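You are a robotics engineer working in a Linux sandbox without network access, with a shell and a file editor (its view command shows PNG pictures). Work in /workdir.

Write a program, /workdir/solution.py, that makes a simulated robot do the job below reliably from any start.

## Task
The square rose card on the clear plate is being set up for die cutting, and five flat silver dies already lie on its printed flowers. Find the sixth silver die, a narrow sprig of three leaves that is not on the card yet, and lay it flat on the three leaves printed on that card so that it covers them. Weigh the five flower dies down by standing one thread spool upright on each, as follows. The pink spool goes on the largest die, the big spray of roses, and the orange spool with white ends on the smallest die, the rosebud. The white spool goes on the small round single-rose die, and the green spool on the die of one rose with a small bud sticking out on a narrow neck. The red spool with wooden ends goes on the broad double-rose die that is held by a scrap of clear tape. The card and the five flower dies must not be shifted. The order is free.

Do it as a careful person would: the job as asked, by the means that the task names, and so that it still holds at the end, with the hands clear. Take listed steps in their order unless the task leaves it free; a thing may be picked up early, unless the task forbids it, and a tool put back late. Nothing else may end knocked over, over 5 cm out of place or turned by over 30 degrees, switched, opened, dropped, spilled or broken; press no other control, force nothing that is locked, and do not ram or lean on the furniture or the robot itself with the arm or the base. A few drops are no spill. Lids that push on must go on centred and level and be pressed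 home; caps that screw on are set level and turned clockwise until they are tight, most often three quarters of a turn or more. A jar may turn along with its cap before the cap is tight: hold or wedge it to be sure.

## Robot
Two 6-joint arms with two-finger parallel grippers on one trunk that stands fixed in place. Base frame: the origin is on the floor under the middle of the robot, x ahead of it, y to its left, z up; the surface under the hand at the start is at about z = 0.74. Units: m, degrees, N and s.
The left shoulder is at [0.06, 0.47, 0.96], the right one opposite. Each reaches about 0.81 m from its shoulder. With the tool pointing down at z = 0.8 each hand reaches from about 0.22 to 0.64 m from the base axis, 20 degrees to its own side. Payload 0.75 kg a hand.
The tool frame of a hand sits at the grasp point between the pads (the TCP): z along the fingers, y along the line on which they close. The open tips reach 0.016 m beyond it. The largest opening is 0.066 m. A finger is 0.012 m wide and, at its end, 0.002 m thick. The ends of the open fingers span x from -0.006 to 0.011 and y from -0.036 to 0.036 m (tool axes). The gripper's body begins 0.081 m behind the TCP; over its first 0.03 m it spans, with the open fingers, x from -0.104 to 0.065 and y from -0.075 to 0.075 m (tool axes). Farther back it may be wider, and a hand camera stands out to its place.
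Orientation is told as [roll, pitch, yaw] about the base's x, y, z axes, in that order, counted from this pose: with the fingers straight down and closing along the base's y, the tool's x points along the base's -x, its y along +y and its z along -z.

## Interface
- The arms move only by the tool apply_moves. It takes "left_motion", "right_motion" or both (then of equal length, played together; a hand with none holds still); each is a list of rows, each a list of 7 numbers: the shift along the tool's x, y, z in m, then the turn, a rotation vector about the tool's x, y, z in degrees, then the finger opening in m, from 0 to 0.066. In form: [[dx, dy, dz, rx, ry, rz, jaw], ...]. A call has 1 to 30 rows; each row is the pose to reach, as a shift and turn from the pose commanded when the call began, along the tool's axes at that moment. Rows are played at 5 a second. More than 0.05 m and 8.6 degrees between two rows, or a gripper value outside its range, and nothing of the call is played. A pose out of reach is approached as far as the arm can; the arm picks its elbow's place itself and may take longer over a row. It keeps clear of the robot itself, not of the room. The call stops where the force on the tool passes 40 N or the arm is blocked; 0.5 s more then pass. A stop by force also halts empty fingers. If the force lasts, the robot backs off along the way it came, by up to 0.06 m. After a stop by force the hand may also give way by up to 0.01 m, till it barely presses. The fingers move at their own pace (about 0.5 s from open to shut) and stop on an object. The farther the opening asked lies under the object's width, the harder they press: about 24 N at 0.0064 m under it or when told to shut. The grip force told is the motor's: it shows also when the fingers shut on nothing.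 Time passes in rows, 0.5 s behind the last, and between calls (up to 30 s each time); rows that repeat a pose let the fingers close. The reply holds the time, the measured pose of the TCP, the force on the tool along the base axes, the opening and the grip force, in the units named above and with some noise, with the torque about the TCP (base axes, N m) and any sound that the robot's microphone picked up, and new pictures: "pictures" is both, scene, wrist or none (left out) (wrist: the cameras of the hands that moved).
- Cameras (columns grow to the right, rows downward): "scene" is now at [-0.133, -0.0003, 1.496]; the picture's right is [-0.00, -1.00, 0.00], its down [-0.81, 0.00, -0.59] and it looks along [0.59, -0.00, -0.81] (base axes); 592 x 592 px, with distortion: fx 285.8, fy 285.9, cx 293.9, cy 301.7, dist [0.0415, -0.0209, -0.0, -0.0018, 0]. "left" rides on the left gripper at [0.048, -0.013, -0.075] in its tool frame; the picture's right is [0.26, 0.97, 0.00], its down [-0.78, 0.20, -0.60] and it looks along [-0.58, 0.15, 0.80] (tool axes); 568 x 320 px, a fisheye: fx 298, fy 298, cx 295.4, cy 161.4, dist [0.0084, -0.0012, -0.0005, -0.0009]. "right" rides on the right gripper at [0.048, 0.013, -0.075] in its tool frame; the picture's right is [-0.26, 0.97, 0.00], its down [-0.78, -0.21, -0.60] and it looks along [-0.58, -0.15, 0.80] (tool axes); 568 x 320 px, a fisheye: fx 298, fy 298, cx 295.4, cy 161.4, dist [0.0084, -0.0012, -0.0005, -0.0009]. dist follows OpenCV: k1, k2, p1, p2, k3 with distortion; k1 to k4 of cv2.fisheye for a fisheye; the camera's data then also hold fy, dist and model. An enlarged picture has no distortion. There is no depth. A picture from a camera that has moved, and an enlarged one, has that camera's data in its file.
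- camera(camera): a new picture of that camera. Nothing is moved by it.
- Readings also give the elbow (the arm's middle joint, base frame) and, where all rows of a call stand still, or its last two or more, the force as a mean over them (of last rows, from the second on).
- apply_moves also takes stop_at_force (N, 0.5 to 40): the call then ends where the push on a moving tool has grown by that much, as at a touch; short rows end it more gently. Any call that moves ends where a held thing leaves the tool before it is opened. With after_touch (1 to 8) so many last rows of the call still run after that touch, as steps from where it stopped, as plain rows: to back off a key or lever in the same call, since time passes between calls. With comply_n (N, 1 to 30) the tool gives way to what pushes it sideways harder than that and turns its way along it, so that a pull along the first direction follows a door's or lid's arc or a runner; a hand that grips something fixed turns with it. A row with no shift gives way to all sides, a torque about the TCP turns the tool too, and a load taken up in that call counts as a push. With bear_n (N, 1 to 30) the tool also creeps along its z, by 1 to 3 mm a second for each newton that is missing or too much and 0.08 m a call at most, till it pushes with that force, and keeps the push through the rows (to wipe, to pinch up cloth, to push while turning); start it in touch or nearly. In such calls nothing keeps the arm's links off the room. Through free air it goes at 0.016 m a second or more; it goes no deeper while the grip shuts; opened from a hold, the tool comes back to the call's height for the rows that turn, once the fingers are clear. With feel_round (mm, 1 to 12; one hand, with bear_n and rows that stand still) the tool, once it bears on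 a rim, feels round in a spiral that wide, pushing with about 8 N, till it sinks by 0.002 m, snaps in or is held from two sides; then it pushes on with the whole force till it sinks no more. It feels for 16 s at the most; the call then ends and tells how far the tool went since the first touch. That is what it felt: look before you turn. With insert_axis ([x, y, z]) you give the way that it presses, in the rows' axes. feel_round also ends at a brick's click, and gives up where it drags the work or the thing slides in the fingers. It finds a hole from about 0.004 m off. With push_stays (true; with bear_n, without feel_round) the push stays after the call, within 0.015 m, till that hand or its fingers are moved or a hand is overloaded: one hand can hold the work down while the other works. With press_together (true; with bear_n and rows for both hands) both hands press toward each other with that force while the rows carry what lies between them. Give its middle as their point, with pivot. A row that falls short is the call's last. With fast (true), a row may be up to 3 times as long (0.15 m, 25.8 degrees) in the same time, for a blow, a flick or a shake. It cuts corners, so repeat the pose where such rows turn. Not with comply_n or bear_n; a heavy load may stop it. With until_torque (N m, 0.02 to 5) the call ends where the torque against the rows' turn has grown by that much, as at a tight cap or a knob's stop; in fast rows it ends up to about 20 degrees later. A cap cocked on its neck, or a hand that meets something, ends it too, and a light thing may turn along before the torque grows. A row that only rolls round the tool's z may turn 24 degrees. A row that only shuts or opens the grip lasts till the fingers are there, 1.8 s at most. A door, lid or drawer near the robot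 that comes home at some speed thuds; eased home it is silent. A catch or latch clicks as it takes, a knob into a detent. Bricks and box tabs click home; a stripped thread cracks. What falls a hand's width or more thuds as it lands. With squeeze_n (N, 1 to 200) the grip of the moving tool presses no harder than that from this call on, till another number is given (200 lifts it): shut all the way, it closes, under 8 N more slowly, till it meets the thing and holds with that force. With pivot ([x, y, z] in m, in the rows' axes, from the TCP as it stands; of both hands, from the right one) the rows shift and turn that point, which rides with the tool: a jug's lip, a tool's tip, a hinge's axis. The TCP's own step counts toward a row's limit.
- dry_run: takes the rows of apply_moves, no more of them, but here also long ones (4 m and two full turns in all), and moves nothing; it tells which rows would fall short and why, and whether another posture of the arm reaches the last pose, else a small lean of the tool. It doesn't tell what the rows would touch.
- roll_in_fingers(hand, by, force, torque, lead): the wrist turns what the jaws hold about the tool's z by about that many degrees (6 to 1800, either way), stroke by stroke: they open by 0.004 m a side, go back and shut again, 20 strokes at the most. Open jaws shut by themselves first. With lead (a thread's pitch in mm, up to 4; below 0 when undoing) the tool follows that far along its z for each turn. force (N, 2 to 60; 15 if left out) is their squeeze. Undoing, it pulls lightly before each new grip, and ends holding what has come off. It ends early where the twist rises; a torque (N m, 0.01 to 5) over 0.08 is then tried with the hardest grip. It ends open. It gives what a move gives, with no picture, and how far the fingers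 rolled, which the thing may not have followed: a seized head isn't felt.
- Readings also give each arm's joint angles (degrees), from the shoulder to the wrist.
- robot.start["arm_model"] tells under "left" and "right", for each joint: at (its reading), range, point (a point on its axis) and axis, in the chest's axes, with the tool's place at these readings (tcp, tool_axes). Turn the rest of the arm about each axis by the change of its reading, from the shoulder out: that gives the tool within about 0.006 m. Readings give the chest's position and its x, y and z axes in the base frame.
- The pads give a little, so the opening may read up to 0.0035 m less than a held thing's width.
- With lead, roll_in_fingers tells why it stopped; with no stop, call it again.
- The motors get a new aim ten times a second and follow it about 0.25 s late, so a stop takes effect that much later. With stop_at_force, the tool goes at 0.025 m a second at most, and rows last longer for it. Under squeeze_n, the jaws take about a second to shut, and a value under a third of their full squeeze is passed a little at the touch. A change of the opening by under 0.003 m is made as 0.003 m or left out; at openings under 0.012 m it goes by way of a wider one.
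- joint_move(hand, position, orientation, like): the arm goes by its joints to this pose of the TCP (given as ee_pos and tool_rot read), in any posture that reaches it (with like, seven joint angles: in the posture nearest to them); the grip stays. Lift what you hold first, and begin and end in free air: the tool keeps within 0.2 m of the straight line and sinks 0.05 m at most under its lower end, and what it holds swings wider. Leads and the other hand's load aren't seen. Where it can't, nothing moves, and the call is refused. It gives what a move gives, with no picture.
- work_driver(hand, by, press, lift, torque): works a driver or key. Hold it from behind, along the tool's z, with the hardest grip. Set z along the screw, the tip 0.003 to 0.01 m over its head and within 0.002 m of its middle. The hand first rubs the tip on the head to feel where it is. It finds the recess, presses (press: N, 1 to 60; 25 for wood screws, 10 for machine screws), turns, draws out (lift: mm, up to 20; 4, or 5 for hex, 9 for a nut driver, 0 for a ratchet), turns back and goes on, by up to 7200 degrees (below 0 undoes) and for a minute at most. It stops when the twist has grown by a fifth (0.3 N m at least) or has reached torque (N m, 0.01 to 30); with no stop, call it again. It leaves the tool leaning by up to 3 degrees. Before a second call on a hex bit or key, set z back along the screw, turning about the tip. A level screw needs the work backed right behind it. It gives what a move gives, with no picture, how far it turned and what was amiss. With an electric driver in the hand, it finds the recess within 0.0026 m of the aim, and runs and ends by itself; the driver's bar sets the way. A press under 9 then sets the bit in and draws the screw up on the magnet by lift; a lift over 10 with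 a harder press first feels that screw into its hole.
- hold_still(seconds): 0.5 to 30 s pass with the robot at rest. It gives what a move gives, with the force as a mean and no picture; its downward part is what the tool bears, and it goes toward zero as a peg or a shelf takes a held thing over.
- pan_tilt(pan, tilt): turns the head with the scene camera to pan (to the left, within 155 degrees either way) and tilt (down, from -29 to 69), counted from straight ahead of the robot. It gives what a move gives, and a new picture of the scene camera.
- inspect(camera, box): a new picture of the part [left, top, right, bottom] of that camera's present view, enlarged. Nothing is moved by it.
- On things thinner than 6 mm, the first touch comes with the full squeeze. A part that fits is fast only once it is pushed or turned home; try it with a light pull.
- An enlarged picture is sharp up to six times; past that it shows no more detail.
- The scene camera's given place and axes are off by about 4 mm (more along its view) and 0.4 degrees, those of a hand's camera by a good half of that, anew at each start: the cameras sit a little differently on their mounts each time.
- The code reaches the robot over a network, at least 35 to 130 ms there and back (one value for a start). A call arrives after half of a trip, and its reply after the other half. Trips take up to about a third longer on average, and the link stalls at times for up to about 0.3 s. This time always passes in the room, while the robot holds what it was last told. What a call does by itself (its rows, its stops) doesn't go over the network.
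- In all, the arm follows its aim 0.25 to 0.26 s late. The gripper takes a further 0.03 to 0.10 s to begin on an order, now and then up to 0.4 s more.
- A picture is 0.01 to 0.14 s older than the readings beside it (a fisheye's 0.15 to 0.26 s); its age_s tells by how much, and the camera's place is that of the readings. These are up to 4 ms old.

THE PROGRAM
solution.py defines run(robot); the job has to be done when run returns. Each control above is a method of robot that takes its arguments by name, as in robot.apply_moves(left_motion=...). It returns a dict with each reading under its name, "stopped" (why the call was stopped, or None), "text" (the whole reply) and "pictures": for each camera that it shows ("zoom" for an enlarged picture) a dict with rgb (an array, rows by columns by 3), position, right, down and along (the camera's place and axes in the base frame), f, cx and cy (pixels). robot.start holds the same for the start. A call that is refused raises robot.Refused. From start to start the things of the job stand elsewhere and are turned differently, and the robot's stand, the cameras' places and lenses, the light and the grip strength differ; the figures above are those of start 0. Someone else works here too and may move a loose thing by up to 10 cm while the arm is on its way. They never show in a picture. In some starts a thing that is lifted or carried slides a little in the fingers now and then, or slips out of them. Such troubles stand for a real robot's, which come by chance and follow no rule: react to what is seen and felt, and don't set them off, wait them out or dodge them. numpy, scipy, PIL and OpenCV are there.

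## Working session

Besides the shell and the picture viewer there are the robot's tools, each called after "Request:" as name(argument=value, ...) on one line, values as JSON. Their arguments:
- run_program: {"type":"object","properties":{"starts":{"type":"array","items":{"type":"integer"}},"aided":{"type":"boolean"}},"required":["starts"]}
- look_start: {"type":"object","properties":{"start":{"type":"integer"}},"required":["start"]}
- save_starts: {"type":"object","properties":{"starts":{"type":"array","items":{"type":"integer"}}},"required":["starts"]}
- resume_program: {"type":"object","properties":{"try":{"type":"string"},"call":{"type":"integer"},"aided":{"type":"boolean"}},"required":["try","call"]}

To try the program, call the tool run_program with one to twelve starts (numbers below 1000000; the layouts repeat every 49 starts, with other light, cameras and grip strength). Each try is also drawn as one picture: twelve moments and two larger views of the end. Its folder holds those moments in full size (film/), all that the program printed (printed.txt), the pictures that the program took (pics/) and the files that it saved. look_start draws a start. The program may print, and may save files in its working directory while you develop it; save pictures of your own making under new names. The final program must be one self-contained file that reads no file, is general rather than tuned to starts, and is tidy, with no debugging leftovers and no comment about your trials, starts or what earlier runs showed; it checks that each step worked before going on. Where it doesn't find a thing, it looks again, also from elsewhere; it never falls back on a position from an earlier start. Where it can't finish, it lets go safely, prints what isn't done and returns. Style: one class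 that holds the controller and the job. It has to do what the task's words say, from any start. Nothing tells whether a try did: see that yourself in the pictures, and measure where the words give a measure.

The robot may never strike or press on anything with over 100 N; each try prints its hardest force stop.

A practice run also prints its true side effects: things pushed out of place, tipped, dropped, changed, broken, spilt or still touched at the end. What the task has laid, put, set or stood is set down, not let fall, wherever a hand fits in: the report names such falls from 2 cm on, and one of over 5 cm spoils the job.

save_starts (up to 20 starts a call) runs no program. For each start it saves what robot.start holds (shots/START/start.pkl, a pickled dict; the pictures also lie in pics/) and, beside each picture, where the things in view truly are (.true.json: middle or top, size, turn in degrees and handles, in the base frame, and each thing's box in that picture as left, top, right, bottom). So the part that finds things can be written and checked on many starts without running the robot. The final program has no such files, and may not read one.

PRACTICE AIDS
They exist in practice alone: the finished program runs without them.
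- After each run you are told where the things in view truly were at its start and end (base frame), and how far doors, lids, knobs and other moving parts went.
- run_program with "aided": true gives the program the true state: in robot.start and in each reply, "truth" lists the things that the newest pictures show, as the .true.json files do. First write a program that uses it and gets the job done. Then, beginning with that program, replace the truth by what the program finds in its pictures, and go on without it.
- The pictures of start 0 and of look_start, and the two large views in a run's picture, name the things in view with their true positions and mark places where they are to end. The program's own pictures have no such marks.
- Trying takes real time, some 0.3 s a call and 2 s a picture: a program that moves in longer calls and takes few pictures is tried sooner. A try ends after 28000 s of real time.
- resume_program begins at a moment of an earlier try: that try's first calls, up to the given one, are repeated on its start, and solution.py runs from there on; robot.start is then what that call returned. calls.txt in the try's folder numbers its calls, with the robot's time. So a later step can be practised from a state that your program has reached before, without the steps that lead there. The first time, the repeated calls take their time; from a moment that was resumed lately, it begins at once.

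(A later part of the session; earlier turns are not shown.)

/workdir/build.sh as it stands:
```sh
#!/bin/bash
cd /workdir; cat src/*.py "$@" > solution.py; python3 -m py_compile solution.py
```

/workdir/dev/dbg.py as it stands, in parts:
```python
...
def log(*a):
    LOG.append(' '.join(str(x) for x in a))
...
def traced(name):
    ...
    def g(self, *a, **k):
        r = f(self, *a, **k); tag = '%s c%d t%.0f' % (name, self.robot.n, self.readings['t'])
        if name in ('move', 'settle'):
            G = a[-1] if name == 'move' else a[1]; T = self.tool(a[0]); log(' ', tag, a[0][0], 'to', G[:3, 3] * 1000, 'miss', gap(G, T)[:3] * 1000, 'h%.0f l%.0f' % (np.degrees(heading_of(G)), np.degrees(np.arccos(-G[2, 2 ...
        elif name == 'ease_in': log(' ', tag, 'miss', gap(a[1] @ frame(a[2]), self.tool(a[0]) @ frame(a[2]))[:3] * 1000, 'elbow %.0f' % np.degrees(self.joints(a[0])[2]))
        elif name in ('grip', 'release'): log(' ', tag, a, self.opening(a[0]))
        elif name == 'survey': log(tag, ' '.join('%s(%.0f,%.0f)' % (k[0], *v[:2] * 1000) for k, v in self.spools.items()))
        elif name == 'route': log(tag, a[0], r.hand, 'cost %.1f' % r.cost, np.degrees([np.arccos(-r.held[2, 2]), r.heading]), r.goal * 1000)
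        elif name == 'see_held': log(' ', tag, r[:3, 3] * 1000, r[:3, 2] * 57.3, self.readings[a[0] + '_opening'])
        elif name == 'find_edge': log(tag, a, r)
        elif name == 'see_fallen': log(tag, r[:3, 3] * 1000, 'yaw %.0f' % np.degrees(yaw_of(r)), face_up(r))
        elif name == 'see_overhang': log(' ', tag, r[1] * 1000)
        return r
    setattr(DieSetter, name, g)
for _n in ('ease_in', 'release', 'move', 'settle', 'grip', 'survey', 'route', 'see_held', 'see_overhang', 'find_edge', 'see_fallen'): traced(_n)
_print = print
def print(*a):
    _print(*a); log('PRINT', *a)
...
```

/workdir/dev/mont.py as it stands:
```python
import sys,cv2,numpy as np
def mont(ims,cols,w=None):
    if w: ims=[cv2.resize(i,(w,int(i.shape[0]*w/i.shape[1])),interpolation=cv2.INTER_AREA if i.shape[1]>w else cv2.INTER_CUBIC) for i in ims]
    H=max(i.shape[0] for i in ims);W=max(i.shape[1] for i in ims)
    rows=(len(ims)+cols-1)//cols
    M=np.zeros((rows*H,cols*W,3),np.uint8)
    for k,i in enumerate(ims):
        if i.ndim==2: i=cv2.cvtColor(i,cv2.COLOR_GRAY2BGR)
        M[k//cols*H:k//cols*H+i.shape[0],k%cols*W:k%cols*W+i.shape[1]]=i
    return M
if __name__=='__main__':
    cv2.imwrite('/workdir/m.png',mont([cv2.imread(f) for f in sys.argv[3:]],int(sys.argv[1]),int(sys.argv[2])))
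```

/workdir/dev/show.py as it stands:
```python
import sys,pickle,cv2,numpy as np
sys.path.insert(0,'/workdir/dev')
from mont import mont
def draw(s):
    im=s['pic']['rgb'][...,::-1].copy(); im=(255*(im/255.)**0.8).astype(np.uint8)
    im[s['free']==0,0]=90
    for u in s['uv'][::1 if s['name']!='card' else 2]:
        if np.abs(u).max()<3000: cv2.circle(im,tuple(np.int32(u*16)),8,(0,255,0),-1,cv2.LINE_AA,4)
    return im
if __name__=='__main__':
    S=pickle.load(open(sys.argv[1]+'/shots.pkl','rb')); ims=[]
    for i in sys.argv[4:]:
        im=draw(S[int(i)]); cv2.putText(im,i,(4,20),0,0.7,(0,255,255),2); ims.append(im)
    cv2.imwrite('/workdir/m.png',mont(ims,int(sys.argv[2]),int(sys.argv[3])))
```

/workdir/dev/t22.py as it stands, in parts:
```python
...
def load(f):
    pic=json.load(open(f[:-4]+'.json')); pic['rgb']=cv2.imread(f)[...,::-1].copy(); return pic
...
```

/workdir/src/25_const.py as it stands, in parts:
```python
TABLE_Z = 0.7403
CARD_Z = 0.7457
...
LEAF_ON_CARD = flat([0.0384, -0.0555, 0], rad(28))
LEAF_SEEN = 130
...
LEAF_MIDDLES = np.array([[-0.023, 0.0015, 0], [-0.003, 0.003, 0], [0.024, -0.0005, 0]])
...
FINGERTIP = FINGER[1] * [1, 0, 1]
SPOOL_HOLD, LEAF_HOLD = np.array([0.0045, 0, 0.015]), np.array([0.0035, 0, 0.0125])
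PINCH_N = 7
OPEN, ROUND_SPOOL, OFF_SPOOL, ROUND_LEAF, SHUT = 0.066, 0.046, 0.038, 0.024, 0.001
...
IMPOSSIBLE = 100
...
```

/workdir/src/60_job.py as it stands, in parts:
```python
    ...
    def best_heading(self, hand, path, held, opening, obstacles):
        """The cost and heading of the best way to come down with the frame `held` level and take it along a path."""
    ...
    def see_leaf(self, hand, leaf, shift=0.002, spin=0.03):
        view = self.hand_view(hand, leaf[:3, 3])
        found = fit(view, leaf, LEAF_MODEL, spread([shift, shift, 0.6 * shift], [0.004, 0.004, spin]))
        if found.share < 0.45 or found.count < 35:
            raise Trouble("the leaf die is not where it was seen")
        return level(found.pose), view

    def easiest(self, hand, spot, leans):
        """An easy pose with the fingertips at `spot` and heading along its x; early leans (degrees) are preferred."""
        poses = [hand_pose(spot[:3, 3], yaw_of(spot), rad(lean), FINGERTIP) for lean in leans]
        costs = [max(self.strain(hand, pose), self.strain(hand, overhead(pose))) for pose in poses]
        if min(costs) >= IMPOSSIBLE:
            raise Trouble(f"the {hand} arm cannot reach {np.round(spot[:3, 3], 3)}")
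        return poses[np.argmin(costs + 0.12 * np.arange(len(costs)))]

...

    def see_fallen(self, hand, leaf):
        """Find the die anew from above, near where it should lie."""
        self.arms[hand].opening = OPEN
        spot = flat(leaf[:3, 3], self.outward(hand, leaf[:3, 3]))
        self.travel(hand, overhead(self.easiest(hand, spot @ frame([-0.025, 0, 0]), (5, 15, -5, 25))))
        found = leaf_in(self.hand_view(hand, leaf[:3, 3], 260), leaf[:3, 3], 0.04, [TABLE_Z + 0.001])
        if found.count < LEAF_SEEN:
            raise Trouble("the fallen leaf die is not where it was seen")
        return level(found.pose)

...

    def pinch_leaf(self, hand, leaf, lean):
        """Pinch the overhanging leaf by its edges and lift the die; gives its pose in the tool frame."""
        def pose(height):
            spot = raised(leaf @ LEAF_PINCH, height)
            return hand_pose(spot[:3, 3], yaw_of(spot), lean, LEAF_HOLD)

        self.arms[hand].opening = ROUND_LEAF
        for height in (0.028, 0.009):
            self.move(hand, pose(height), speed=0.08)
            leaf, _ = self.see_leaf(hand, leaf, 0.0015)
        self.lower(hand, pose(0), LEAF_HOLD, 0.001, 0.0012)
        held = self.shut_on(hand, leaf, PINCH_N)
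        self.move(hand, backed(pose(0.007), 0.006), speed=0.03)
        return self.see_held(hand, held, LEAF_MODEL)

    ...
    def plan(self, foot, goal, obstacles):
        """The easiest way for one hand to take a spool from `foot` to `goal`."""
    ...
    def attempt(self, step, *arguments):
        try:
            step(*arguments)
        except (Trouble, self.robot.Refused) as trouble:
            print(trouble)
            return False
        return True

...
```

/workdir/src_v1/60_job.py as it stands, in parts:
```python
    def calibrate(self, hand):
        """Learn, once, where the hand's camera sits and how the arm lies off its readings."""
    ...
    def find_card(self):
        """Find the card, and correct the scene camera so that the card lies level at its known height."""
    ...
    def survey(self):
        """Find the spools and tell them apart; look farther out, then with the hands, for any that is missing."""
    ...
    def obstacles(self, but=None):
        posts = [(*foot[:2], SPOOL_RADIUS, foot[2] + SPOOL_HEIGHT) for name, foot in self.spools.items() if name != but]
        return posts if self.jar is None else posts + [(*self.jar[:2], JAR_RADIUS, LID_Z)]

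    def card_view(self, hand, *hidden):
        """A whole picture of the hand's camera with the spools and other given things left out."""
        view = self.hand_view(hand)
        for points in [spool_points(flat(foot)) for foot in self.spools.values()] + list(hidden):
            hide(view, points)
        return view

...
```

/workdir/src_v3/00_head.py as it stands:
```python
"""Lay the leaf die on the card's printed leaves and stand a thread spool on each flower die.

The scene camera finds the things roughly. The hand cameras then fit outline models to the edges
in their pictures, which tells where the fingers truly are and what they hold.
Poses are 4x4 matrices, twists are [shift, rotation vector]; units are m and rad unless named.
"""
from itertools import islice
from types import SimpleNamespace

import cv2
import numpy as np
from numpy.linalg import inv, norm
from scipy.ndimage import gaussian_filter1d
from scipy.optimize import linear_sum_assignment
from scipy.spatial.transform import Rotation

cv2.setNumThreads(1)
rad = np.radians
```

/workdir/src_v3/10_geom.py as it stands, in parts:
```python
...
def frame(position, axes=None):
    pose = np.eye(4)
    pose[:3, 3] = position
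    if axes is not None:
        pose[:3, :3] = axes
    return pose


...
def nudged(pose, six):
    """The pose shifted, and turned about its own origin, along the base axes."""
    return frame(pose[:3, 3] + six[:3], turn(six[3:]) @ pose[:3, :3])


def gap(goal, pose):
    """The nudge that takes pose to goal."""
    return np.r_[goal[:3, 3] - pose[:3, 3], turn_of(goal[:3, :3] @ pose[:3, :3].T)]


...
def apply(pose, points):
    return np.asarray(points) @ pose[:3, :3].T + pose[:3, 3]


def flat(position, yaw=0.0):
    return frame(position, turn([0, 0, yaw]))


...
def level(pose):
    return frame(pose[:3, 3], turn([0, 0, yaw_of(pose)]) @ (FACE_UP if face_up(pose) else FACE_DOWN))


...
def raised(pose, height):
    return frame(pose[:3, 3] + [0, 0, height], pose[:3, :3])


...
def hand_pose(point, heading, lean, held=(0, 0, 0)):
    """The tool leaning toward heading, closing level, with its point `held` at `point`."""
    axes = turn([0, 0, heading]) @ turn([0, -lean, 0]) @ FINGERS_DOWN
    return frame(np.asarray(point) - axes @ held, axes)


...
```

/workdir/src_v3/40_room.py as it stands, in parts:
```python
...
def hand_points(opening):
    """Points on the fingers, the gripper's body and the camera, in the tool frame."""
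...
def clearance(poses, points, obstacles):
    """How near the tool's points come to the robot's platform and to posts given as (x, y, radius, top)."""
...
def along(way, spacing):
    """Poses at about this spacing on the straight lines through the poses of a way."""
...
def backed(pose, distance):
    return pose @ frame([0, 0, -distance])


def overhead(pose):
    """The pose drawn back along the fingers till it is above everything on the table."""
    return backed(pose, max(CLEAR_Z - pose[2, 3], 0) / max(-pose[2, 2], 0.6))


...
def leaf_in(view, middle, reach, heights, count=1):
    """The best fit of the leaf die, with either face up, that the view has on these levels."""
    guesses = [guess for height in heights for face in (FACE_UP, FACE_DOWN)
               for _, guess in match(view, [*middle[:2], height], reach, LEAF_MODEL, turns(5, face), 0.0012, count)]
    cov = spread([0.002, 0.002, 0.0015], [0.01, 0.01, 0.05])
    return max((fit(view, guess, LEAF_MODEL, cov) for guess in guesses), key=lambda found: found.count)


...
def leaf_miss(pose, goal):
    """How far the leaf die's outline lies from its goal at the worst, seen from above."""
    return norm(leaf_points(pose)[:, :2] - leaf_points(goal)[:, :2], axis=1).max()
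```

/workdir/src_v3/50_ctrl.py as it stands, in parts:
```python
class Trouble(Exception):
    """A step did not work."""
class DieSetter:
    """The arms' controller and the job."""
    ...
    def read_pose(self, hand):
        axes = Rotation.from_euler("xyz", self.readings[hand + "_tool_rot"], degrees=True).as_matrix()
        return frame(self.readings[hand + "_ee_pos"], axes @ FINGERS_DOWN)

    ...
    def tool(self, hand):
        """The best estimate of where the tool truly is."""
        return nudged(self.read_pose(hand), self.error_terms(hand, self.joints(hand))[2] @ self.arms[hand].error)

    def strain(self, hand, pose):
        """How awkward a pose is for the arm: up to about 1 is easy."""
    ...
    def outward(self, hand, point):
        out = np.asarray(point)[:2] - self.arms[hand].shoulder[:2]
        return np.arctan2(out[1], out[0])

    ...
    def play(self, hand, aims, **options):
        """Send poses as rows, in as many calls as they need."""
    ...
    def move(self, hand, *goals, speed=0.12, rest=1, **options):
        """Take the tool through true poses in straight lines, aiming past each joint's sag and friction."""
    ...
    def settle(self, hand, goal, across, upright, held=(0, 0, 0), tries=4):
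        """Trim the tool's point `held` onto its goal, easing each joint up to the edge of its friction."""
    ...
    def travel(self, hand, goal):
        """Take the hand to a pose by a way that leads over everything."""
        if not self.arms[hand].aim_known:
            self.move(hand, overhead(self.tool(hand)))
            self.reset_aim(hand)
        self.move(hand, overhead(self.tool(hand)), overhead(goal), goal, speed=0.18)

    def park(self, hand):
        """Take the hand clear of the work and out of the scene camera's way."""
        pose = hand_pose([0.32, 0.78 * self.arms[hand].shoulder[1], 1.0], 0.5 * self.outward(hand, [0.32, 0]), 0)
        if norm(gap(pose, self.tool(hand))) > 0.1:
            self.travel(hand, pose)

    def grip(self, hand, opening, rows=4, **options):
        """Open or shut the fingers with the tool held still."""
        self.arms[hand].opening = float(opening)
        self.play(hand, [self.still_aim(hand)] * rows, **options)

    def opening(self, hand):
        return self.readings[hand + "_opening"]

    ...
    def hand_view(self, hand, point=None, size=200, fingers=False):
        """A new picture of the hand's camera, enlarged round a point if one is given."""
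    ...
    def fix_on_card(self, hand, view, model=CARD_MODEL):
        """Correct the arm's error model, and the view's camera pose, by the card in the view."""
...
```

```bash
cd /workdir && python3 - <<'E'
import json,glob
seen=set()
for f in sorted(glob.glob('shots/0/pics/*.true.json')+glob.glob('start0/pics/*.true.json')+glob.glob('shots/6/pics/*.true.json')):
    d=json.load(open(f)); L=d if isinstance(d,list) else d.get('things',d)
    for t in L:
        if t['name'] not in seen and 'spool' not in t['name']:
            seen.add(t['name']); print(t['name'],t.get('centre',t.get('top')),t.get('size'),t.get('yaw'))
E
grep -v "#" runs/038_start6/log.txt | grep -n "c5[0-3] "; python3 dev/show.py runs/038_start6 2 568 33 41
```

```text
leaf trio die [0.521, -0.251, 0.837] [0.036, 0.064, 0.001] -90.0
leaves printed on the pink topper [0.525, -0.056, 0.746] [0.04, 0.067] -92.0
rose spray die [0.47, 0.021, 0.746] [0.106, 0.106, 0.001] -92.0
rose and bud die [0.444, -0.038, 0.746] [0.065, 0.061, 0.001] -92.0
double rose die [0.528, 0.043, 0.746] [0.058, 0.068, 0.001] -92.0
single rose die [0.54, -0.014, 0.746] [0.042, 0.04, 0.001] -92.0
rosebud die [0.492, -0.048, 0.746] [0.032, 0.028, 0.001] -92.0
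bead jar lid [0.52, -0.25, 0.829] [0.051, 0.051, 0.015] -90.0
lamp head [0.627, 0.163, 1.196] None None
bead jar [0.52, -0.25, 0.786] [0.06, 0.06, 0.093] -90.0
brown non-stick liner [0.474, 0.034, 0.74] [0.46, 0.394, 0.0] -90.0
34:  move c50 t76 r to [498.3 -68.6 790.2] miss [-1.4  1.1 -0.6] h38 l21
35:  see_held c51 t76 [-19.5  -6.3  18.9] [-20.6  -0.2 -53.5] 0.0121
38:  move c53 t78 r to [499.6 -68.1 773.2] miss [ 0.1 -1.8 -1. ] h38 l21
```

View /workdir/m.png

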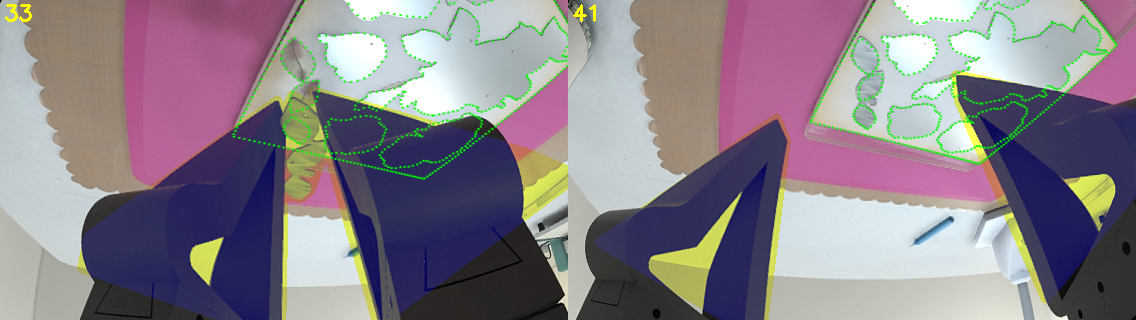

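```bash
cd /workdir && cp -r src src_v4 && for d in runs/039_* runs/040_* runs/038_*; do grep -A12 -m1 "release" $d/log.txt | grep "leaf 0" | head -1 | awk '{printf "%s ", $3}'; done; echo; python3 - <<'E'
p='src/60_job.py'; s=open(p).read()
a=s.index("    def see_fallen("); b=s.index("    def pinch_leaf(")
new='''    def see_fallen(self, hand, point, reach):
        """Find the die anew from above, within reach of a point."""
        self.arms[hand].opening = OPEN
        spot = flat(point, self.outward(hand, point))
        self.travel(hand, overhead(self.easiest(hand, spot @ frame([-0.025, 0, 0]), (5, 15, -5, 25, 35))))
        self.fix_on_card(hand, self.card_view(hand))
        found = leaf_in(self.hand_view(hand, point, 260), point, reach, (TABLE_Z + 0.001, CARD_Z), 2)
        if found.count < LEAF_SEEN:
            raise Trouble("the fallen leaf die is not where it was seen")
        return level(found.pose)

    def drag_plan(self, hand, path):
        """The cost and the tool's poses of the easiest way to draw the shut fingertips along a path."""
        plans = []
        for lean in rad(np.arange(6, 39, 8)):
            held = inv(hand_pose([0, 0, 0], 0, lean, FINGERTIP))
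            cost, heading = self.best_heading(hand, path, held, SHUT, self.obstacles())
            plans.append((cost + lean, [flat(point, heading) @ inv(held) for point in path]))
        return min(plans, key=lambda plan: plan[0])

    def drag(self, hand, leaf, poses):
        """Press the shut fingertips lightly on the die and draw them through the poses."""
        self.arms[hand].opening = SHUT
        self.travel(hand, backed(poses[0], 0.025))
        shift = frame(self.see_leaf(hand, leaf)[0][:3, 3] - leaf[:3, 3])
        first, last = (shift @ pose for pose in poses)
        self.move(hand, backed(first, 0.005), speed=0.04)
        self.settle(hand, backed(first, 0.004), 0.0012, 0.003, FINGERTIP)
        self.arms[hand].aim_known = False
        self.play(hand, [self.arms[hand].command] * 6, bear_n=DRAG_N, push_stays=True)
        self.move(hand, frame(last[:3, 3] - first[:3, 3]) @ self.tool(hand), speed=0.03, bear_n=DRAG_N)

    def slide_leaf(self, hand, leaf, goal, tolerance):
        """Slide the die to the goal, one leaf at a time; gives its pose there."""
        middle, reach = leaf[:3, 3], 0.02
        for _ in range(12):
            leaf = self.see_fallen(hand, middle, reach)
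            if leaf_miss(leaf, goal) < tolerance:
                return leaf
            spots = apply(leaf, LEAF_MIDDLES)
            shifts = (apply(goal, LEAF_MIDDLES) - spots) * [1, 1, 0]
            sizes = norm(shifts, axis=1)
            index = 1 if norm(shifts[0] - shifts[2]) < tolerance else 0 if sizes[1] > 0.04 else 2 * (sizes[2] > sizes[0])
            shift = shifts[index] * min(1, 0.06 / sizes[index])
            cost, poses = self.drag_plan(hand, [spots[index], spots[index] + shift])
            if cost >= IMPOSSIBLE:
                raise Trouble("there is no room to slide the leaf die")
            self.drag(hand, leaf, poses)
            middle, reach = leaf[:3, 3] + shift / 2, norm(shift) / 2 + 0.03
        raise Trouble("the leaf die does not slide to its place")

'''
s=s[:a]+new+s[b:]
open(p,'w').write(s)
p='src/25_const.py'; s=open(p).read()
s=s.replace("PINCH_N = 7","PINCH_N, DRAG_N = 7, 3")
open(p,'w').write(s)
p='dev/dbg.py'; s=open(p).read()
s=s.replace("        elif name == 'find_edge'","        elif name == 'drag': log(tag, 'tip', apply(self.tool(a[0]), FINGERTIP) * 1000, 'from', apply(a[2][0], FINGERTIP) * 1000, 'to', apply(a[2][-1], FINGERTIP) * 1000, 'F', self.readings[a[0] + '_wrist_force'])\n        elif name == 'find_edge'").replace("'see_fallen'): traced","'see_fallen', 'drag'): traced")
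open(p,'w').write(s)
E
cat > dev/x9.py <<'E'

def _run(robot):
    J = DieSetter(robot); hand = 'right'
    if J.opening(hand) < 0.02 and J.opening(hand) > 0.006:
        robot.apply_moves(right_motion=[[0.004, -0.005, 0.01, 0, 0, 12, 0]] * 3 + [[0.004, -0.005, 0.01, 0, 0, 12, 0.03]] * 3)
        J.readings = robot.apply_moves(right_motion=[[0, 0, -0.03, 0, 0, 0, 0.03]] * 3); J.arms[hand].command = J.read_pose(hand)
    J.grip(hand, OPEN, squeeze_n=200)
    J.find_card(); J.survey(); J.calibrate(hand)
    goal = J.card @ LEAF_ON_CARD
    J.attempt(J.slide_leaf, hand, goal, goal, 0.002)
    J.park(hand); J.survey()
E
./build.sh dev/dbg.py dev/x9.py
```

```text
0.89 0.88 0.88 0.91 0.88 0.89 0.85 0.89 0.89 0.89 0.92 0.87 0.90 0.86 0.89 0.87 0.86 0.89 0.90 0.91 0.91 0.89 0.85 0.89 0.89 0.89 0.89 0.87 
```

Request:
resume_program(try="038_start6", call=51, aided=true)

```text
start 6: the program crashed; ended at 76 s after 4 calls; force stops 0; side effects: die leaves is still touched; picture: runs/041_start6/film.png
truly, at the start (base frame, m): leaf trio die middle [0.521, -0.251, 0.837], turned -90.0 degrees; leaves printed on the pink topper top [0.525, -0.056, 0.746], turned -92.0 degrees; thread spool middle [0.322, 0.175, 0.762], turned -95.0 degrees; rose spray die middle [0.47, 0.021, 0.746], turned -92.0 degrees; thread spool middle [0.333, -0.134, 0.762], turned 92.0 degrees; rose and bud die middle [0.444, -0.038, 0.746], turned -92.0 degrees; thread spool middle [0.315, 0.113, 0.762], turned -155.0 degrees; double rose die middle [0.528, 0.043, 0.746], turned -92.0 degrees; thread spool middle [0.401, 0.232, 0.762], turned -82.0 degrees; single rose die middle [0.54, -0.014, 0.746], turned -92.0 degrees; thread spool middle [0.306, -0.06, 0.762],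 turned -43.0 degrees; rosebud die middle [0.492, -0.048, 0.746], turned -92.0 degrees; bead jar lid middle [0.52, -0.25, 0.829], turned -90.0 degrees; lamp head middle [0.627, 0.163, 1.196], turned to -0.0 degrees (shut 0.0, open 60.0); bead jar middle [0.52, -0.25, 0.786], turned -90.0 degrees; brown non-stick liner middle [0.474, 0.034, 0.74], turned -90.0 degrees
truly, at the end (base frame, m): leaf trio die middle [0.525, -0.058, 0.781], turned -93.0 degrees; thread spool middle [0.322, 0.175, 0.762], turned -95.0 degrees; rose spray die middle [0.47, 0.021, 0.746], turned -92.0 degrees; thread spool middle [0.333, -0.134, 0.762], turned 92.0 degrees; rose and bud die middle [0.444, -0.038, 0.746], turned -92.0 degrees; thread spool middle [0.315, 0.113, 0.762], turned -155.0 degrees; double rose die middle [0.528, 0.043, 0.746], turned -92.0 degrees; thread spool middle [0.401, 0.232, 0.762], turned -82.0 degrees; single rose die middle [0.54, -0.014, 0.746], turned -92.0 degrees; thread spool middle [0.306, -0.06, 0.762], turned -43.0 degrees; rosebud die middle [0.492, -0.048, 0.746], turned -92.0 degrees; pink rose topper card middle [0.489, 0.001, 0.746], turned -92.0 degrees; scored cutting plate middle [0.468, 0.001, 0.744], turned -91.0 degrees; pink silicone mat middle [0.508, 0.012, 0.741], turned -90.0 degrees; brown non-stick liner middle [0.474, 0.034, 0.74], turned -90.0 degrees; bead jar middle [0.52, -0.25, 0.786], turned -90.0 degrees
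truly, parts that move: lamp head turns from 0 (shut) to 60 (open) degrees: -0 at the start, -0 to -0 on the way, -0 at the end
Traceback (most recent call last):
  File "solution.py", line 1439, in run
    try: _run(Spy(robot))
         ~~~~^^^^^^^^^^^^
  File "solution.py", line 1445, in _run
    robot.apply_moves(right_motion=[[0.004, -0.005, 0.01, 0, 0, 12, 0]] * 3 + [[0.004, -0.005, 0.01, 0, 0, 12, 0.03]] * 3)
    ~~~~~~~~~~~~~~~~~^^^^^^^^^^^^^^^^^^^^^^^^^^^^^^^^^^^^^^^^^^^^^^^^^^^^^^^^^^^^^^^^^^^^^^^^^^^^^^^^^^^^^^^^^^^^^^^^^^^^^
  File "solution.py", line 1408, in call
    s.n += 1; r = getattr(s.r, k)(**kw); truth_news(r)
                  ~~~~~~~~~~~~~~~^^^^^^
Refused: row 1 steps farther than a row can; nothing moved
```

```bash
cd /workdir && sed -i 's/right_motion=\[\[0.004, -0.005, 0.01, 0, 0, 12, 0\]\] \* 3/right_motion=[[0.002, -0.002, 0.005, 0, 0, 6, 0]] + [[0.004, -0.005, 0.01, 0, 0, 12, 0]] * 3/' dev/x9.py && ./build.sh dev/dbg.py dev/x9.py
```

```text
(no output)
```

Request:
resume_program(try="038_start6", call=51, aided=true)

```text
start 6: the program ran to its end; ended at 126 s after 38 calls; force stops 0; side effects: none; picture: runs/042_start6/film.png
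truly, at the start (base frame, m): leaf trio die middle [0.521, -0.251, 0.837], turned -90.0 degrees; leaves printed on the pink topper top [0.525, -0.056, 0.746], turned -92.0 degrees; thread spool middle [0.322, 0.175, 0.762], turned -95.0 degrees; rose spray die middle [0.47, 0.021, 0.746], turned -92.0 degrees; thread spool middle [0.333, -0.134, 0.762], turned 92.0 degrees; rose and bud die middle [0.444, -0.038, 0.746], turned -92.0 degrees; thread spool middle [0.315, 0.113, 0.762], turned -155.0 degrees; double rose die middle [0.528, 0.043, 0.746], turned -92.0 degrees; thread spool middle [0.401, 0.232, 0.762], turned -82.0 degrees; single rose die middle [0.54, -0.014, 0.746], turned -92.0 degrees; thread spool middle [0.306, -0.06, 0.762], turned -43.0 degrees; rosebud die middle [0.492, -0.048, 0.746], turned -92.0 degrees; bead jar lid middle [0.52, -0.25, 0.829], turned -90.0 degrees; lamp head middle [0.627, 0.163, 1.196], turned to -0.0 degrees (shut 0.0, open 60.0); bead jar middle [0.52, -0.25, 0.786], turned -90.0 degrees; brown non-stick liner middle [0.474, 0.034, 0.74], turned -90.0 degrees
truly, at the end (base frame, m): leaf trio die middle [0.528, -0.042, 0.747], turned -107.0 degrees; leaves printed on the pink topper top [0.521, -0.053, 0.747], turned -89.0 degrees; thread spool middle [0.322, 0.175, 0.762], turned -95.0 degrees; rose spray die middle [0.464, 0.021, 0.747], turned -92.0 degrees; thread spool middle [0.333, -0.134, 0.762], turned 92.0 degrees; rose and bud die middle [0.443, -0.043, 0.747], turned -84.0 degrees; thread spool middle [0.315, 0.113, 0.762], turned -155.0 degrees; double rose die middle [0.522, 0.045, 0.747], turned -90.0 degrees; thread spool middle [0.401, 0.232, 0.762], turned -82.0 degrees; single rose die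 middle [0.529, 0.003, 0.747], turned -96.0 degrees; thread spool middle [0.306, -0.06, 0.762], turned -43.0 degrees; rosebud die middle [0.477, -0.043, 0.748], turned -82.0 degrees; frosted plastic shim middle [0.341, 0.424, 0.74], turned -52.0 degrees; bead jar lid middle [0.52, -0.25, 0.829], turned -90.0 degrees; bead jar middle [0.52, -0.25, 0.786], turned -90.0 degrees; clear grid ruler middle [0.585, 0.374, 0.741], turned 23.0 degrees
truly, parts that move: lamp head turns from 0 (shut) to 60 (open) degrees: -0 at the start, -0 to -0 on the way, -0 at the end
the fallen leaf die is not where it was seen
```

```bash
cd /workdir && d=$(ls -d runs/* | tail -1); grep -v "#\|  move\|survey\|grip" $d/log.txt | cut -c1-170 | head -60
```

```text
see_fallen c21 t102 [526.1 -62.9 744.4] yaw 15 True
  settle c25 t111 r to [547.  -58.  768.3] miss [-0.8 -0.3  0.6] h40 l30
      TRUE leaf trio die (0.531, -0.059, 0.746, -103.0, 0)
      TRUE leaf trio die (0.536, -0.047, 0.746, -103.0, 0)
drag c27 t114 tip [558.5 -39.6 745.4] from [549.4 -57.2 744.4] to [545.  -47.5 744.4] F [-13.4, -16.2, 8.0]
      TRUE leaf trio die (0.528, -0.042, 0.747, -107.0, 3)
      TRUE rose spray die (0.464, 0.021, 0.747, -92.0, 0)
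      TRUE rose and bud die (0.443, -0.043, 0.747, -84.0, 1)
      TRUE double rose die (0.522, 0.045, 0.747, -90.0, 1)
      TRUE single rose die (0.529, 0.003, 0.747, -96.0, 1)
      TRUE rosebud die (0.477, -0.043, 0.748, -82.0, 3)
      TRUE pink rose topper card (0.481, 0.002, 0.747, -89.0, 1)
PRINT the fallen leaf die is not where it was seen
```

```bash
cd /workdir && python3 - <<'E'
p='src/60_job.py'; s=open(p).read()
a=s.index("        self.move(hand, backed(first, 0.005), speed=0.04)"); b=s.index("    def slide_leaf(")
new='''        self.move(hand, raised(first, 0.006), speed=0.04)
        self.settle(hand, raised(first, 0.005), 0.0012, 0.003, FINGERTIP)
        self.move(hand, first, speed=0.01)
        self.arms[hand].aim_known = False
        self.move(hand, frame(last[:3, 3] - first[:3, 3]) @ self.tool(hand), speed=0.02,
                  bear_n=DRAG_N, insert_axis=(-first[2, :3]).tolist())
        log('dragged', apply(self.tool(hand), FINGERTIP) * 1000, self.readings['text'][:0], self.readings[hand + '_wrist_force'])
        self.move(hand, raised(self.tool(hand), 0.025), speed=0.04)

'''
s=s[:a]+new+s[b:]
open(p,'w').write(s)
E
./build.sh dev/dbg.py dev/x9.py
```

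```text
(no output)
```

Request:
resume_program(try="038_start6", call=51, aided=true)

```text
start 6: the program ran to its end; ended at 201 s after 82 calls; force stops 0; side effects: none; picture: runs/043_start6/film.png
truly, at the start (base frame, m): leaf trio die middle [0.521, -0.251, 0.837], turned -90.0 degrees; leaves printed on the pink topper top [0.525, -0.056, 0.746], turned -92.0 degrees; thread spool middle [0.322, 0.175, 0.762], turned -95.0 degrees; rose spray die middle [0.47, 0.021, 0.746], turned -92.0 degrees; thread spool middle [0.333, -0.134, 0.762], turned 92.0 degrees; rose and bud die middle [0.444, -0.038, 0.746], turned -92.0 degrees; thread spool middle [0.315, 0.113, 0.762], turned -155.0 degrees; double rose die middle [0.528, 0.043, 0.746], turned -92.0 degrees; thread spool middle [0.401, 0.232, 0.762], turned -82.0 degrees; single rose die middle [0.54, -0.014, 0.746], turned -92.0 degrees; thread spool middle [0.306, -0.06, 0.762], turned -43.0 degrees; rosebud die middle [0.492, -0.048, 0.746], turned -92.0 degrees; bead jar lid middle [0.52, -0.25, 0.829], turned -90.0 degrees; lamp head middle [0.627, 0.163, 1.196], turned to -0.0 degrees (shut 0.0, open 60.0); bead jar middle [0.52, -0.25, 0.786], turned -90.0 degrees; brown non-stick liner middle [0.474, 0.034, 0.74], turned -90.0 degrees
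truly, at the end (base frame, m): leaf trio die middle [0.528, -0.053, 0.746], turned -102.0 degrees; leaves printed on the pink topper top [0.525, -0.056, 0.746], turned -92.0 degrees; thread spool middle [0.322, 0.175, 0.762], turned -95.0 degrees; rose spray die middle [0.469, 0.021, 0.746], turned -93.0 degrees; thread spool middle [0.333, -0.134, 0.762], turned 92.0 degrees; rose and bud die middle [0.444, -0.038, 0.746], turned -92.0 degrees; thread spool middle [0.315, 0.113, 0.762], turned -155.0 degrees; double rose die middle [0.528, 0.043, 0.746], turned -92.0 degrees; thread spool middle [0.401, 0.232, 0.762], turned -82.0 degrees; single rose die middle [0.536, -0.016, 0.746], turned -91.0 degrees; thread spool middle [0.306, -0.06, 0.762], turned -43.0 degrees; rosebud die middle [0.488, -0.05, 0.746], turned -92.0 degrees; frosted plastic shim middle [0.341, 0.424, 0.74], turned -52.0 degrees; bead jar lid middle [0.52, -0.25, 0.829], turned -90.0 degrees; bead jar middle [0.52, -0.25, 0.786], turned -90.0 degrees; clear grid ruler middle [0.585, 0.374, 0.741], turned 23.0 degrees
truly, parts that move: lamp head turns from 0 (shut) to 60 (open) degrees: -0 at the start, -0 to -0 on the way, -0 at the end
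the fallen leaf die is not where it was seen
```

```bash
cd /workdir && d=$(ls -d runs/* | tail -1); grep -v "#\|  move\|survey\|grip\|settle" $d/log.txt | cut -c1-140 | head -50
```

```text
see_fallen c21 t102 [526.  -62.9 744.6] yaw 15 True
      TRUE leaf trio die (0.527, -0.062, 0.746, -103.0, 0)
      TRUE leaf trio die (0.529, -0.053, 0.746, -103.0, 0)
dragged [551.1 -46.1 745.4]  [-12.7, -14.6, 7.5]
      TRUE leaf trio die (0.527, -0.052, 0.746, -103.0, 0)
      TRUE rosebud die (0.491, -0.047, 0.746, -93.0, 0)
drag c27 t115 tip [546.8 -45.9 757.6] from [549.4 -57.1 744.6] to [545.  -47.5 744.6] F [10.3, 9.2, -8.8]
see_fallen c32 t121 [525.5 -53.  745.5] yaw 16 True
      TRUE leaf trio die (0.53, -0.054, 0.746, -102.0, 0)
dragged [505.9 -60.4 745.4]  [5.0, 5.6, 2.2]
      TRUE leaf trio die (0.53, -0.055, 0.746, -102.0, 0)
drag c38 t134 tip [506.9 -62.1 750.3] from [503.  -58.  745.5] to [501.9 -66.3 745.5] F [2.0, 1.9, -8.6]
      TRUE rosebud die (0.489, -0.049, 0.746, -92.0, 0)
see_fallen c43 t139 [528.7 -55.3 743.9] yaw 17 True
dragged [505.8 -61.1 745.3]  [8.1, 9.2, 2.5]
      TRUE leaf trio die (0.528, -0.057, 0.746, -102.0, 0)
drag c49 t152 tip [506.7 -61.5 751.1] from [506.3 -60.4 743.9] to [501.9 -66.3 743.9] F [0.4, 0.6, -9.1]
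      TRUE rosebud die (0.488, -0.05, 0.746, -92.0, 0)
see_fallen c54 t157 [526.2 -57.9 746. ] yaw 17 True
dragged [549.2 -41.8 748.3]  [-14.7, -13.5, 3.8]
drag c60 t171 tip [547.  -42.  751.1] from [549.3 -51.4 746. ] to [545.  -47.5 746. ] F [11.9, 11.7, -8.6]
      TRUE rose spray die (0.469, 0.021, 0.746, -93.0, 0)
      TRUE single rose die (0.537, -0.016, 0.746, -91.0, 0)
see_fallen c65 t176 [527.2 -57.2 744. ] yaw 17 True
      TRUE leaf trio die (0.528, -0.053, 0.746, -102.0, 0)
dragged [548.4 -42.  746. ]  [5.6, 2.6, 2.3]
drag c71 t190 tip [546.5 -42.4 750.2] from [550.3 -50.8 744. ] to [545.  -47.5 744. ] F [15.7, 13.6, -8.9]
      TRUE single rose die (0.536, -0.016, 0.746, -91.0, 0)
PRINT the fallen leaf die is not where it was seen
```

```bash
cd /workdir && python3 - <<'E'
p='src/60_job.py'; s=open(p).read()
a=s.index("    def drag_plan("); b=s.index("    def pinch_leaf(")
new='''    def drag_plan(self, hand, leaf, goal):
        """The easiest pose, in the die's frame, for the shut fingertips to ride on it to the goal, or None."""
        points, least, best = hand_points(SHUT), IMPOSSIBLE, None
        for spot, heading, lean in product(LEAF_MIDDLES, rad(range(0, 360, 15)), rad(range(6, 39, 8))):
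            pose = hand_pose(apply(leaf, spot), heading, lean, FINGERTIP)
            way = [overhead(pose), pose, goal @ inv(leaf) @ pose]
            cost = max(self.strain(hand, pose) for pose in way) + lean + 40 * abs(spot[0])
            if cost < least and clearance(along(way, 0.02), points, self.obstacles()) > 0.006:
                least, best = cost, inv(leaf) @ pose
        return best

    def drag(self, hand, leaf, goal, rider):
        """Press the shut fingertips lightly on the die, which then follows them."""
        self.arms[hand].opening = SHUT
        self.travel(hand, raised(leaf @ rider, 0.02))
        leaf, _ = self.see_leaf(hand, leaf)
        self.move(hand, raised(leaf @ rider, 0.006), speed=0.04)
        self.settle(hand, raised(leaf @ rider, 0.005), 0.0012, 0.003, FINGERTIP)
        log('before', apply(self.tool(hand), FINGERTIP) * 1000, self.readings[hand + '_wrist_force'])
        self.move(hand, *(raised(pose @ rider, -PRESS) for pose in (leaf, goal)), speed=0.02)
        log('dragged', apply(self.tool(hand), FINGERTIP) * 1000, 'for', apply(goal @ rider, FINGERTIP) * 1000, 'turn miss', np.degrees(gap(goal @ rider, self.tool(hand))[3:]), self.readings[hand + '_wrist_force'])
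        self.move(hand, raised(self.tool(hand), 0.025), speed=0.04)

    def slide_leaf(self, hand, leaf, goal, tolerance):
        """Slide and turn the die to the goal, stroke by stroke; gives its pose there."""
        middle, reach = leaf[:3, 3], 0.02
        for _ in range(12):
            leaf = self.see_fallen(hand, middle, reach)
            if leaf_miss(leaf, goal) < tolerance:
                return leaf
            step = gap(goal, leaf) * [1, 1, 0, 0, 0, 1]
            step[:2] *= min(1, 0.06 / norm(step[:2]))
            step[5] = np.clip(step[5], -1, 1)
            for share in ([1] * 6, [1] * 5 + [0.5], [1] * 5 + [0], [0.5] * 5 + [0]):
                stop = nudged(leaf, step * share)
                rider = self.drag_plan(hand, leaf, stop)
                if rider is not None:
                    break
            else:
                raise Trouble("there is no room to slide the leaf die")
            self.drag(hand, leaf, stop, rider)
            middle, reach = (leaf[:3, 3] + stop[:3, 3]) / 2, norm(step[:2]) / 2 + 0.015
        raise Trouble("the leaf die does not slide to its place")

'''
s=s[:a]+new+s[b:]
open(p,'w').write(s)
p='src/25_const.py'; s=open(p).read()
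s=s.replace("PINCH_N, DRAG_N = 7, 3","PINCH_N, PRESS = 7, 0.004")
open(p,'w').write(s)
p='src/00_head.py'; s=open(p).read()
s=s.replace("import islice","import product")
open(p,'w').write(s)
p='dev/dbg.py'; s=open(p).read()
s=s.replace(", 'drag'): traced","): traced")
open(p,'w').write(s)
E
./build.sh dev/dbg.py dev/x9.py
```

```text
(no output)
```

Request:
resume_program(try="038_start6", call=51, aided=true)

```text
start 6: the program ran to its end; ended at 294 s after 131 calls; force stops 0; side effects: none; picture: runs/044_start6/film.png
truly, at the start (base frame, m): leaf trio die middle [0.521, -0.251, 0.837], turned -90.0 degrees; leaves printed on the pink topper top [0.525, -0.056, 0.746], turned -92.0 degrees; thread spool middle [0.322, 0.175, 0.762], turned -95.0 degrees; rose spray die middle [0.47, 0.021, 0.746], turned -92.0 degrees; thread spool middle [0.333, -0.134, 0.762], turned 92.0 degrees; rose and bud die middle [0.444, -0.038, 0.746], turned -92.0 degrees; thread spool middle [0.315, 0.113, 0.762], turned -155.0 degrees; double rose die middle [0.528, 0.043, 0.746], turned -92.0 degrees; thread spool middle [0.401, 0.232, 0.762], turned -82.0 degrees; single rose die middle [0.54, -0.014, 0.746], turned -92.0 degrees; thread spool middle [0.306, -0.06, 0.762], turned -43.0 degrees; rosebud die middle [0.492, -0.048, 0.746], turned -92.0 degrees; bead jar lid middle [0.52, -0.25, 0.829], turned -90.0 degrees; lamp head middle [0.627, 0.163, 1.196], turned to -0.0 degrees (shut 0.0, open 60.0); bead jar middle [0.52, -0.25, 0.786], turned -90.0 degrees; brown non-stick liner middle [0.474, 0.034, 0.74], turned -90.0 degrees
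truly, at the end (base frame, m): leaf trio die middle [0.527, -0.057, 0.746], turned -95.0 degrees; leaves printed on the pink topper top [0.525, -0.056, 0.746], turned -92.0 degrees; thread spool middle [0.322, 0.175, 0.762], turned -95.0 degrees; rose spray die middle [0.47, 0.021, 0.746], turned -92.0 degrees; thread spool middle [0.333, -0.134, 0.762], turned 92.0 degrees; rose and bud die middle [0.444, -0.038, 0.746], turned -92.0 degrees; thread spool middle [0.315, 0.113, 0.762], turned -155.0 degrees; double rose die middle [0.528, 0.043, 0.746], turned -92.0 degrees; thread spool middle [0.401, 0.232, 0.762], turned -82.0 degrees; single rose die middle [0.54, -0.014, 0.746], turned -92.0 degrees; thread spool middle [0.306, -0.06, 0.762], turned -43.0 degrees; rosebud die middle [0.492, -0.048, 0.746], turned -92.0 degrees; frosted plastic shim middle [0.341, 0.424, 0.74], turned -52.0 degrees; bead jar lid middle [0.52, -0.25, 0.829], turned -90.0 degrees; bead jar middle [0.52, -0.25, 0.786], turned -90.0 degrees; clear grid ruler middle [0.585, 0.374, 0.741], turned 23.0 degrees
truly, parts that move: lamp head turns from 0 (shut) to 60 (open) degrees: -0 at the start, -0 to -0 on the way, -0 at the end
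the leaf die does not slide to its place
```

```bash
cd /workdir && d=$(ls -d runs/* | tail -1); grep -v "#\|  move\|survey\|grip\|settle" $d/log.txt | cut -c1-140 | head -40
```

```text
see_fallen c21 t102 [525.4 -63.4 744.4] yaw 15 True
before [522.5 -59.9 752.2] [-11.4, -10.8, 5.6]
      TRUE leaf trio die (0.527, -0.06, 0.746, -102.0, 0)
dragged [522.  -56.2 745.7] for [519.2 -56.2 744.4] turn miss [-0.5  0.4  0.2] [9.4, 8.0, -4.0]
      TRUE leaf trio die (0.526, -0.061, 0.746, -102.0, 0)
see_fallen c29 t118 [524.1 -61.9 746.4] yaw 17 True
before [520.2 -58.9 747.6] [7.1, 7.6, -6.0]
      TRUE leaf trio die (0.527, -0.06, 0.746, -101.0, 0)
dragged [520.9 -55.9 745.7] for [519.2 -56.2 746.4] turn miss [-0.3  0.4  0.1] [10.8, 11.6, -6.3]
see_fallen c39 t135 [524.4 -61.3 746.7] yaw 17 True
before [522.  -58.  751.5] [-14.9, -14.8, 5.2]
      TRUE leaf trio die (0.527, -0.058, 0.746, -101.0, 0)
dragged [520.7 -56.3 745.8] for [519.2 -56.2 746.7] turn miss [-0.3  0.1  0.2] [12.9, 10.9, -3.9]
      TRUE leaf trio die (0.526, -0.059, 0.746, -101.0, 0)
see_fallen c47 t151 [524.7 -59.6 746.1] yaw 18 True
before [521.2 -57.3 751.5] [-13.3, -11.0, 5.3]
      TRUE leaf trio die (0.527, -0.057, 0.746, -100.0, 0)
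dragged [521.7 -54.9 745.5] for [519.2 -56.2 746.1] turn miss [-0.3  0.4  0.1] [-9.2, -8.0, 5.0]
see_fallen c55 t165 [524.9 -58.6 746.3] yaw 19 True
before [520.4 -56.4 751.1] [-3.1, -3.0, 5.7]
      TRUE leaf trio die (0.527, -0.057, 0.746, -99.0, 0)
dragged [519.1 -56.1 745.4] for [519.2 -56.2 746.3] turn miss [-0.1  0.   0.3] [5.7, 6.2, -5.7]
      TRUE leaf trio die (0.526, -0.057, 0.746, -99.0, 0)
see_fallen c63 t180 [524.6 -58.7 746.1] yaw 20 True
before [519.8 -55.9 752.4] [-15.0, -14.3, 5.1]
      TRUE leaf trio die (0.527, -0.056, 0.746, -99.0, 0)
dragged [519.8 -55.1 745.1] for [519.2 -56.2 746.1] turn miss [-0.3  0.2  0.1] [-5.7, -4.3, 7.4]
      TRUE leaf trio die (0.527, -0.058, 0.746, -99.0, 0)
see_fallen c71 t195 [524.6 -59.4 746.1] yaw 20 True
before [519.6 -56.6 750.1] [-13.8, -13.1, 4.2]
      TRUE leaf trio die (0.527, -0.058, 0.746, -98.0, 0)
dragged [521.5 -54.9 748.2] for [519.2 -56.2 746.1] turn miss [-0.4  0.4  0. ] [1.5, 2.7, -4.2]
see_fallen c80 t211 [524.6 -59.3 746.7] yaw 21 True
before [520.3 -56.9 749.7] [-0.6, -1.3, -6.3]
      TRUE leaf trio die (0.527, -0.057, 0.746, -98.0, 0)
dragged [519.7 -55.8 745.8] for [519.2 -56.2 746.7] turn miss [-0.   0.1  0.2] [8.1, 8.4, -4.7]
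see_fallen c92 t230 [525.2 -58.7 746.9] yaw 21 True
before [521.  -56.3 752. ] [-13.6, -13.3, 5.3]
dragged [520.4 -56.5 745.5] for [519.2 -56.2 746.9] turn miss [-0.1  0.1  0.3] [13.7, 13.1, -4.9]
see_fallen c100 t244 [524.6 -59.2 746.6] yaw 21 True
```

```bash
cd /workdir && cat > dev/slide2.py <<'E'
import sys,re,numpy as np
np.set_printoptions(precision=1,suppress=True)
for d in sys.argv[1:]:
    try: L=open(d+'/log.txt').read().splitlines()
    except OSError: continue
    last=None
    for l in L:
        if l.strip().startswith(('release','grip')): last=None
        if 'see_held' in l:
            a=re.findall(r'\[([^\]]*)\]',l); p=np.array(a[0].split(),float); z=np.array(a[1].split(),float)/57.3
            spool=float(l.split()[-1])>0.018
            if not spool: continue
            m=p+21.5*z
            if last is None:
                if np.linalg.norm(m-[4.5,0,15])>3.5: print(d[5:],'first',m-[4.5,0,15])
            elif np.linalg.norm(m-last[0])>1.0 or np.linalg.norm(z-last[1])>0.035: print(d[5:],l.split()[1],m-last[0],(z-last[1])*57.3)
            last=(m,z)
E
python3 dev/slide2.py runs/02[0-4]_* runs/035_* runs/036_* runs/039_* runs/040_* | head -50
```

```text
020_start9 c97 [ 0.2  0.3 -1. ] [ 1.5 -0.6 -0.7]
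020_start9 c156 [ 0.6 -0.5 -2.9] [-0.6  1.3  0.2]
035_start6 c213 [ 0.9 -0.  -1.5] [ 0.2  0.2 -0.1]
036_start10 c194 [ 0.2 -0.1  0. ] [ 3.4  0.2 -0.5]
036_start11 c156 [-0.5  2.1 -4.2] [ 4.1 -5.5 -0.7]
036_start11 c159 [ 0.9 -0.1 -2.2] [ 1.5  0.5 -0.3]
036_start11 c181 [ 0.6 -0.7 -1.5] [ 1.2  1.7 -0.4]
036_start6 c113 [ 0.2  0.4 -1.9] [ 2.1 -0.4 -0.7]
036_start6 c192 [ 0.6 -1.5 -2.7] [0.7 3.5 0. ]
039_start101 c81 [-1.3  0.3 -0.2] [ 3.4 -1.4 -1. ]
039_start101 c159 [ 0.3  1.5 -0.9] [ 0.8 -3.4  0. ]
039_start102 c135 [-0.2  0.6 -0.8] [ 3.  -1.1 -1. ]
039_start102 c186 [ 1.3  0.3 -1. ] [ 2.5 -0.5 -0.8]
039_start104 c133 [-0.5  0.2 -1.9] [ 2.8 -0.3 -0.7]
039_start104 c158 [-2.3 -0.  -1.4] [ 3.7  0.2 -0.8]
040_start121 c110 [ 1.7 -0.2 -3.7] [ 1.4  0.7 -0.4]
```

```bash
cd /workdir && grep -B7 -A1 "see_held c156" runs/036_start11/log.txt | cut -c1-150; grep -B7 -A1 "see_held c110" runs/040_start121/log.txt | cut -c1-150;  grep -B7 -A1 "see_held c158" runs/039_start104/log.txt | cut -c1-150
```

```text
   #109 spool 0.67 n85 d [-0.3  1.7  0.2] [-0.3  0.4  0. ] at [241.6 264.2 759.9] yaw -159.0 tilt 0.7
   #110 spool 0.67 n85 d [-0.3  1.7  0.2] [-0.3  0.4  0. ] at [241.6 264.2 759.9] yaw -159.0 tilt 0.7
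  see_held c154 t225 [ 9.2 -0.3 33.9] [-14.3   0.7 -55.5] 0.0226
      TRUE thread spool (0.412, 0.081, 0.793, 84.0, 7)
  move c155 t231 l to [405.2  79.6 799.8] miss [-0.5  0.1  0.2] h-38 l14
   #111 spool 0.62 n75 d [0.9 4.1 4.3] [ 5.5 -4.2  0. ] at [408.8  82.5 768.8] yaw -38.6 tilt 6.9
   #112 spool 0.56 n67 d [0.2 3.9 6.2] [ 5.1 -5.8  0. ] at [408.   82.8 770.7] yaw -38.7 tilt 7.7
  see_held c156 t231 [ 7.2  3.9 30. ] [-10.2  -4.8 -56.2] 0.0209
   #113 card 0.79 n388 d [-0.1  0.4 -0.6] [ 0.3 -0.2  0.2] at [431.9  52.5 745.1] yaw -1.6 tilt 0.4
   #84 spool 0.75 n97 d [-0.   1.1  0.5] [-1.3  0.5  0. ] at [252.7  65.6 758.1] yaw -135.1 tilt 1.7
  see_held c108 t161 [10.8 -0.4 34.8] [-17.9   1.4 -54.4] 0.023
      TRUE thread spool (0.47, 0.052, 0.791, 75.0, 1)
  move c109 t166 l to [467.2  56.6 801.1] miss [-0.3  0.3 -0.5] h-55 l18
      TRUE thread spool (0.47, 0.051, 0.791, 75.0, 2)
   #85 spool 0.64 n82 d [-2.3 -0.6  2.9] [-0.8 -1.4  0. ] at [466.5  57.6 768.1] yaw -55.5 tilt 1.5
   #86 spool 0.63 n81 d [-2.3 -0.6  2.9] [-0.8 -1.5  0. ] at [466.5  57.6 768.2] yaw -55.5 tilt 1.6
  see_held c110 t166 [12.  -0.9 31.3] [-16.5   2.1 -54.8] 0.0223
      TRUE thread spool (0.471, 0.051, 0.791, 75.0, 2)
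   #107 spool 0.62 n80 d [ 0.3  1.3 -0.1] [ 0.3 -0.   0. ] at [316.9 179.  756.6] yaw -89.0 tilt 0.3
   #108 spool 0.62 n80 d [ 0.3  1.3 -0.1] [ 0.3 -0.   0. ] at [316.9 179.  756.6] yaw -89.0 tilt 0.3
  see_held c156 t232 [10.2  0.3 36. ] [-14.   -0.1 -55.6] 0.0232
      TRUE thread spool (0.462, 0.028, 0.791, -47.0, 4)
  move c157 t236 l to [453.3  32.9 802.1] miss [ 0.4  0.3 -1.3] h-38 l14
   #109 spool 0.60 n74 d [ 3.3 -0.1  2. ] [-0.3 -3.8  0. ] at [454.7  31.4 768.1] yaw -38.2 tilt 3.7
   #110 spool 0.59 n72 d [ 3.3 -0.1  2. ] [-0.3 -3.8  0. ] at [454.7  31.4 768.1] yaw -38.2 tilt 3.8
  see_held c158 t236 [ 6.5  0.2 34.9] [-10.3   0.1 -56.4] 0.0226
   #111 card 0.84 n384 d [ 0.3  0.  -0.7] [ 0.3 -0.2  0. ] at [479.8   5.8 745. ] yaw -2.1 tilt 0.4
```

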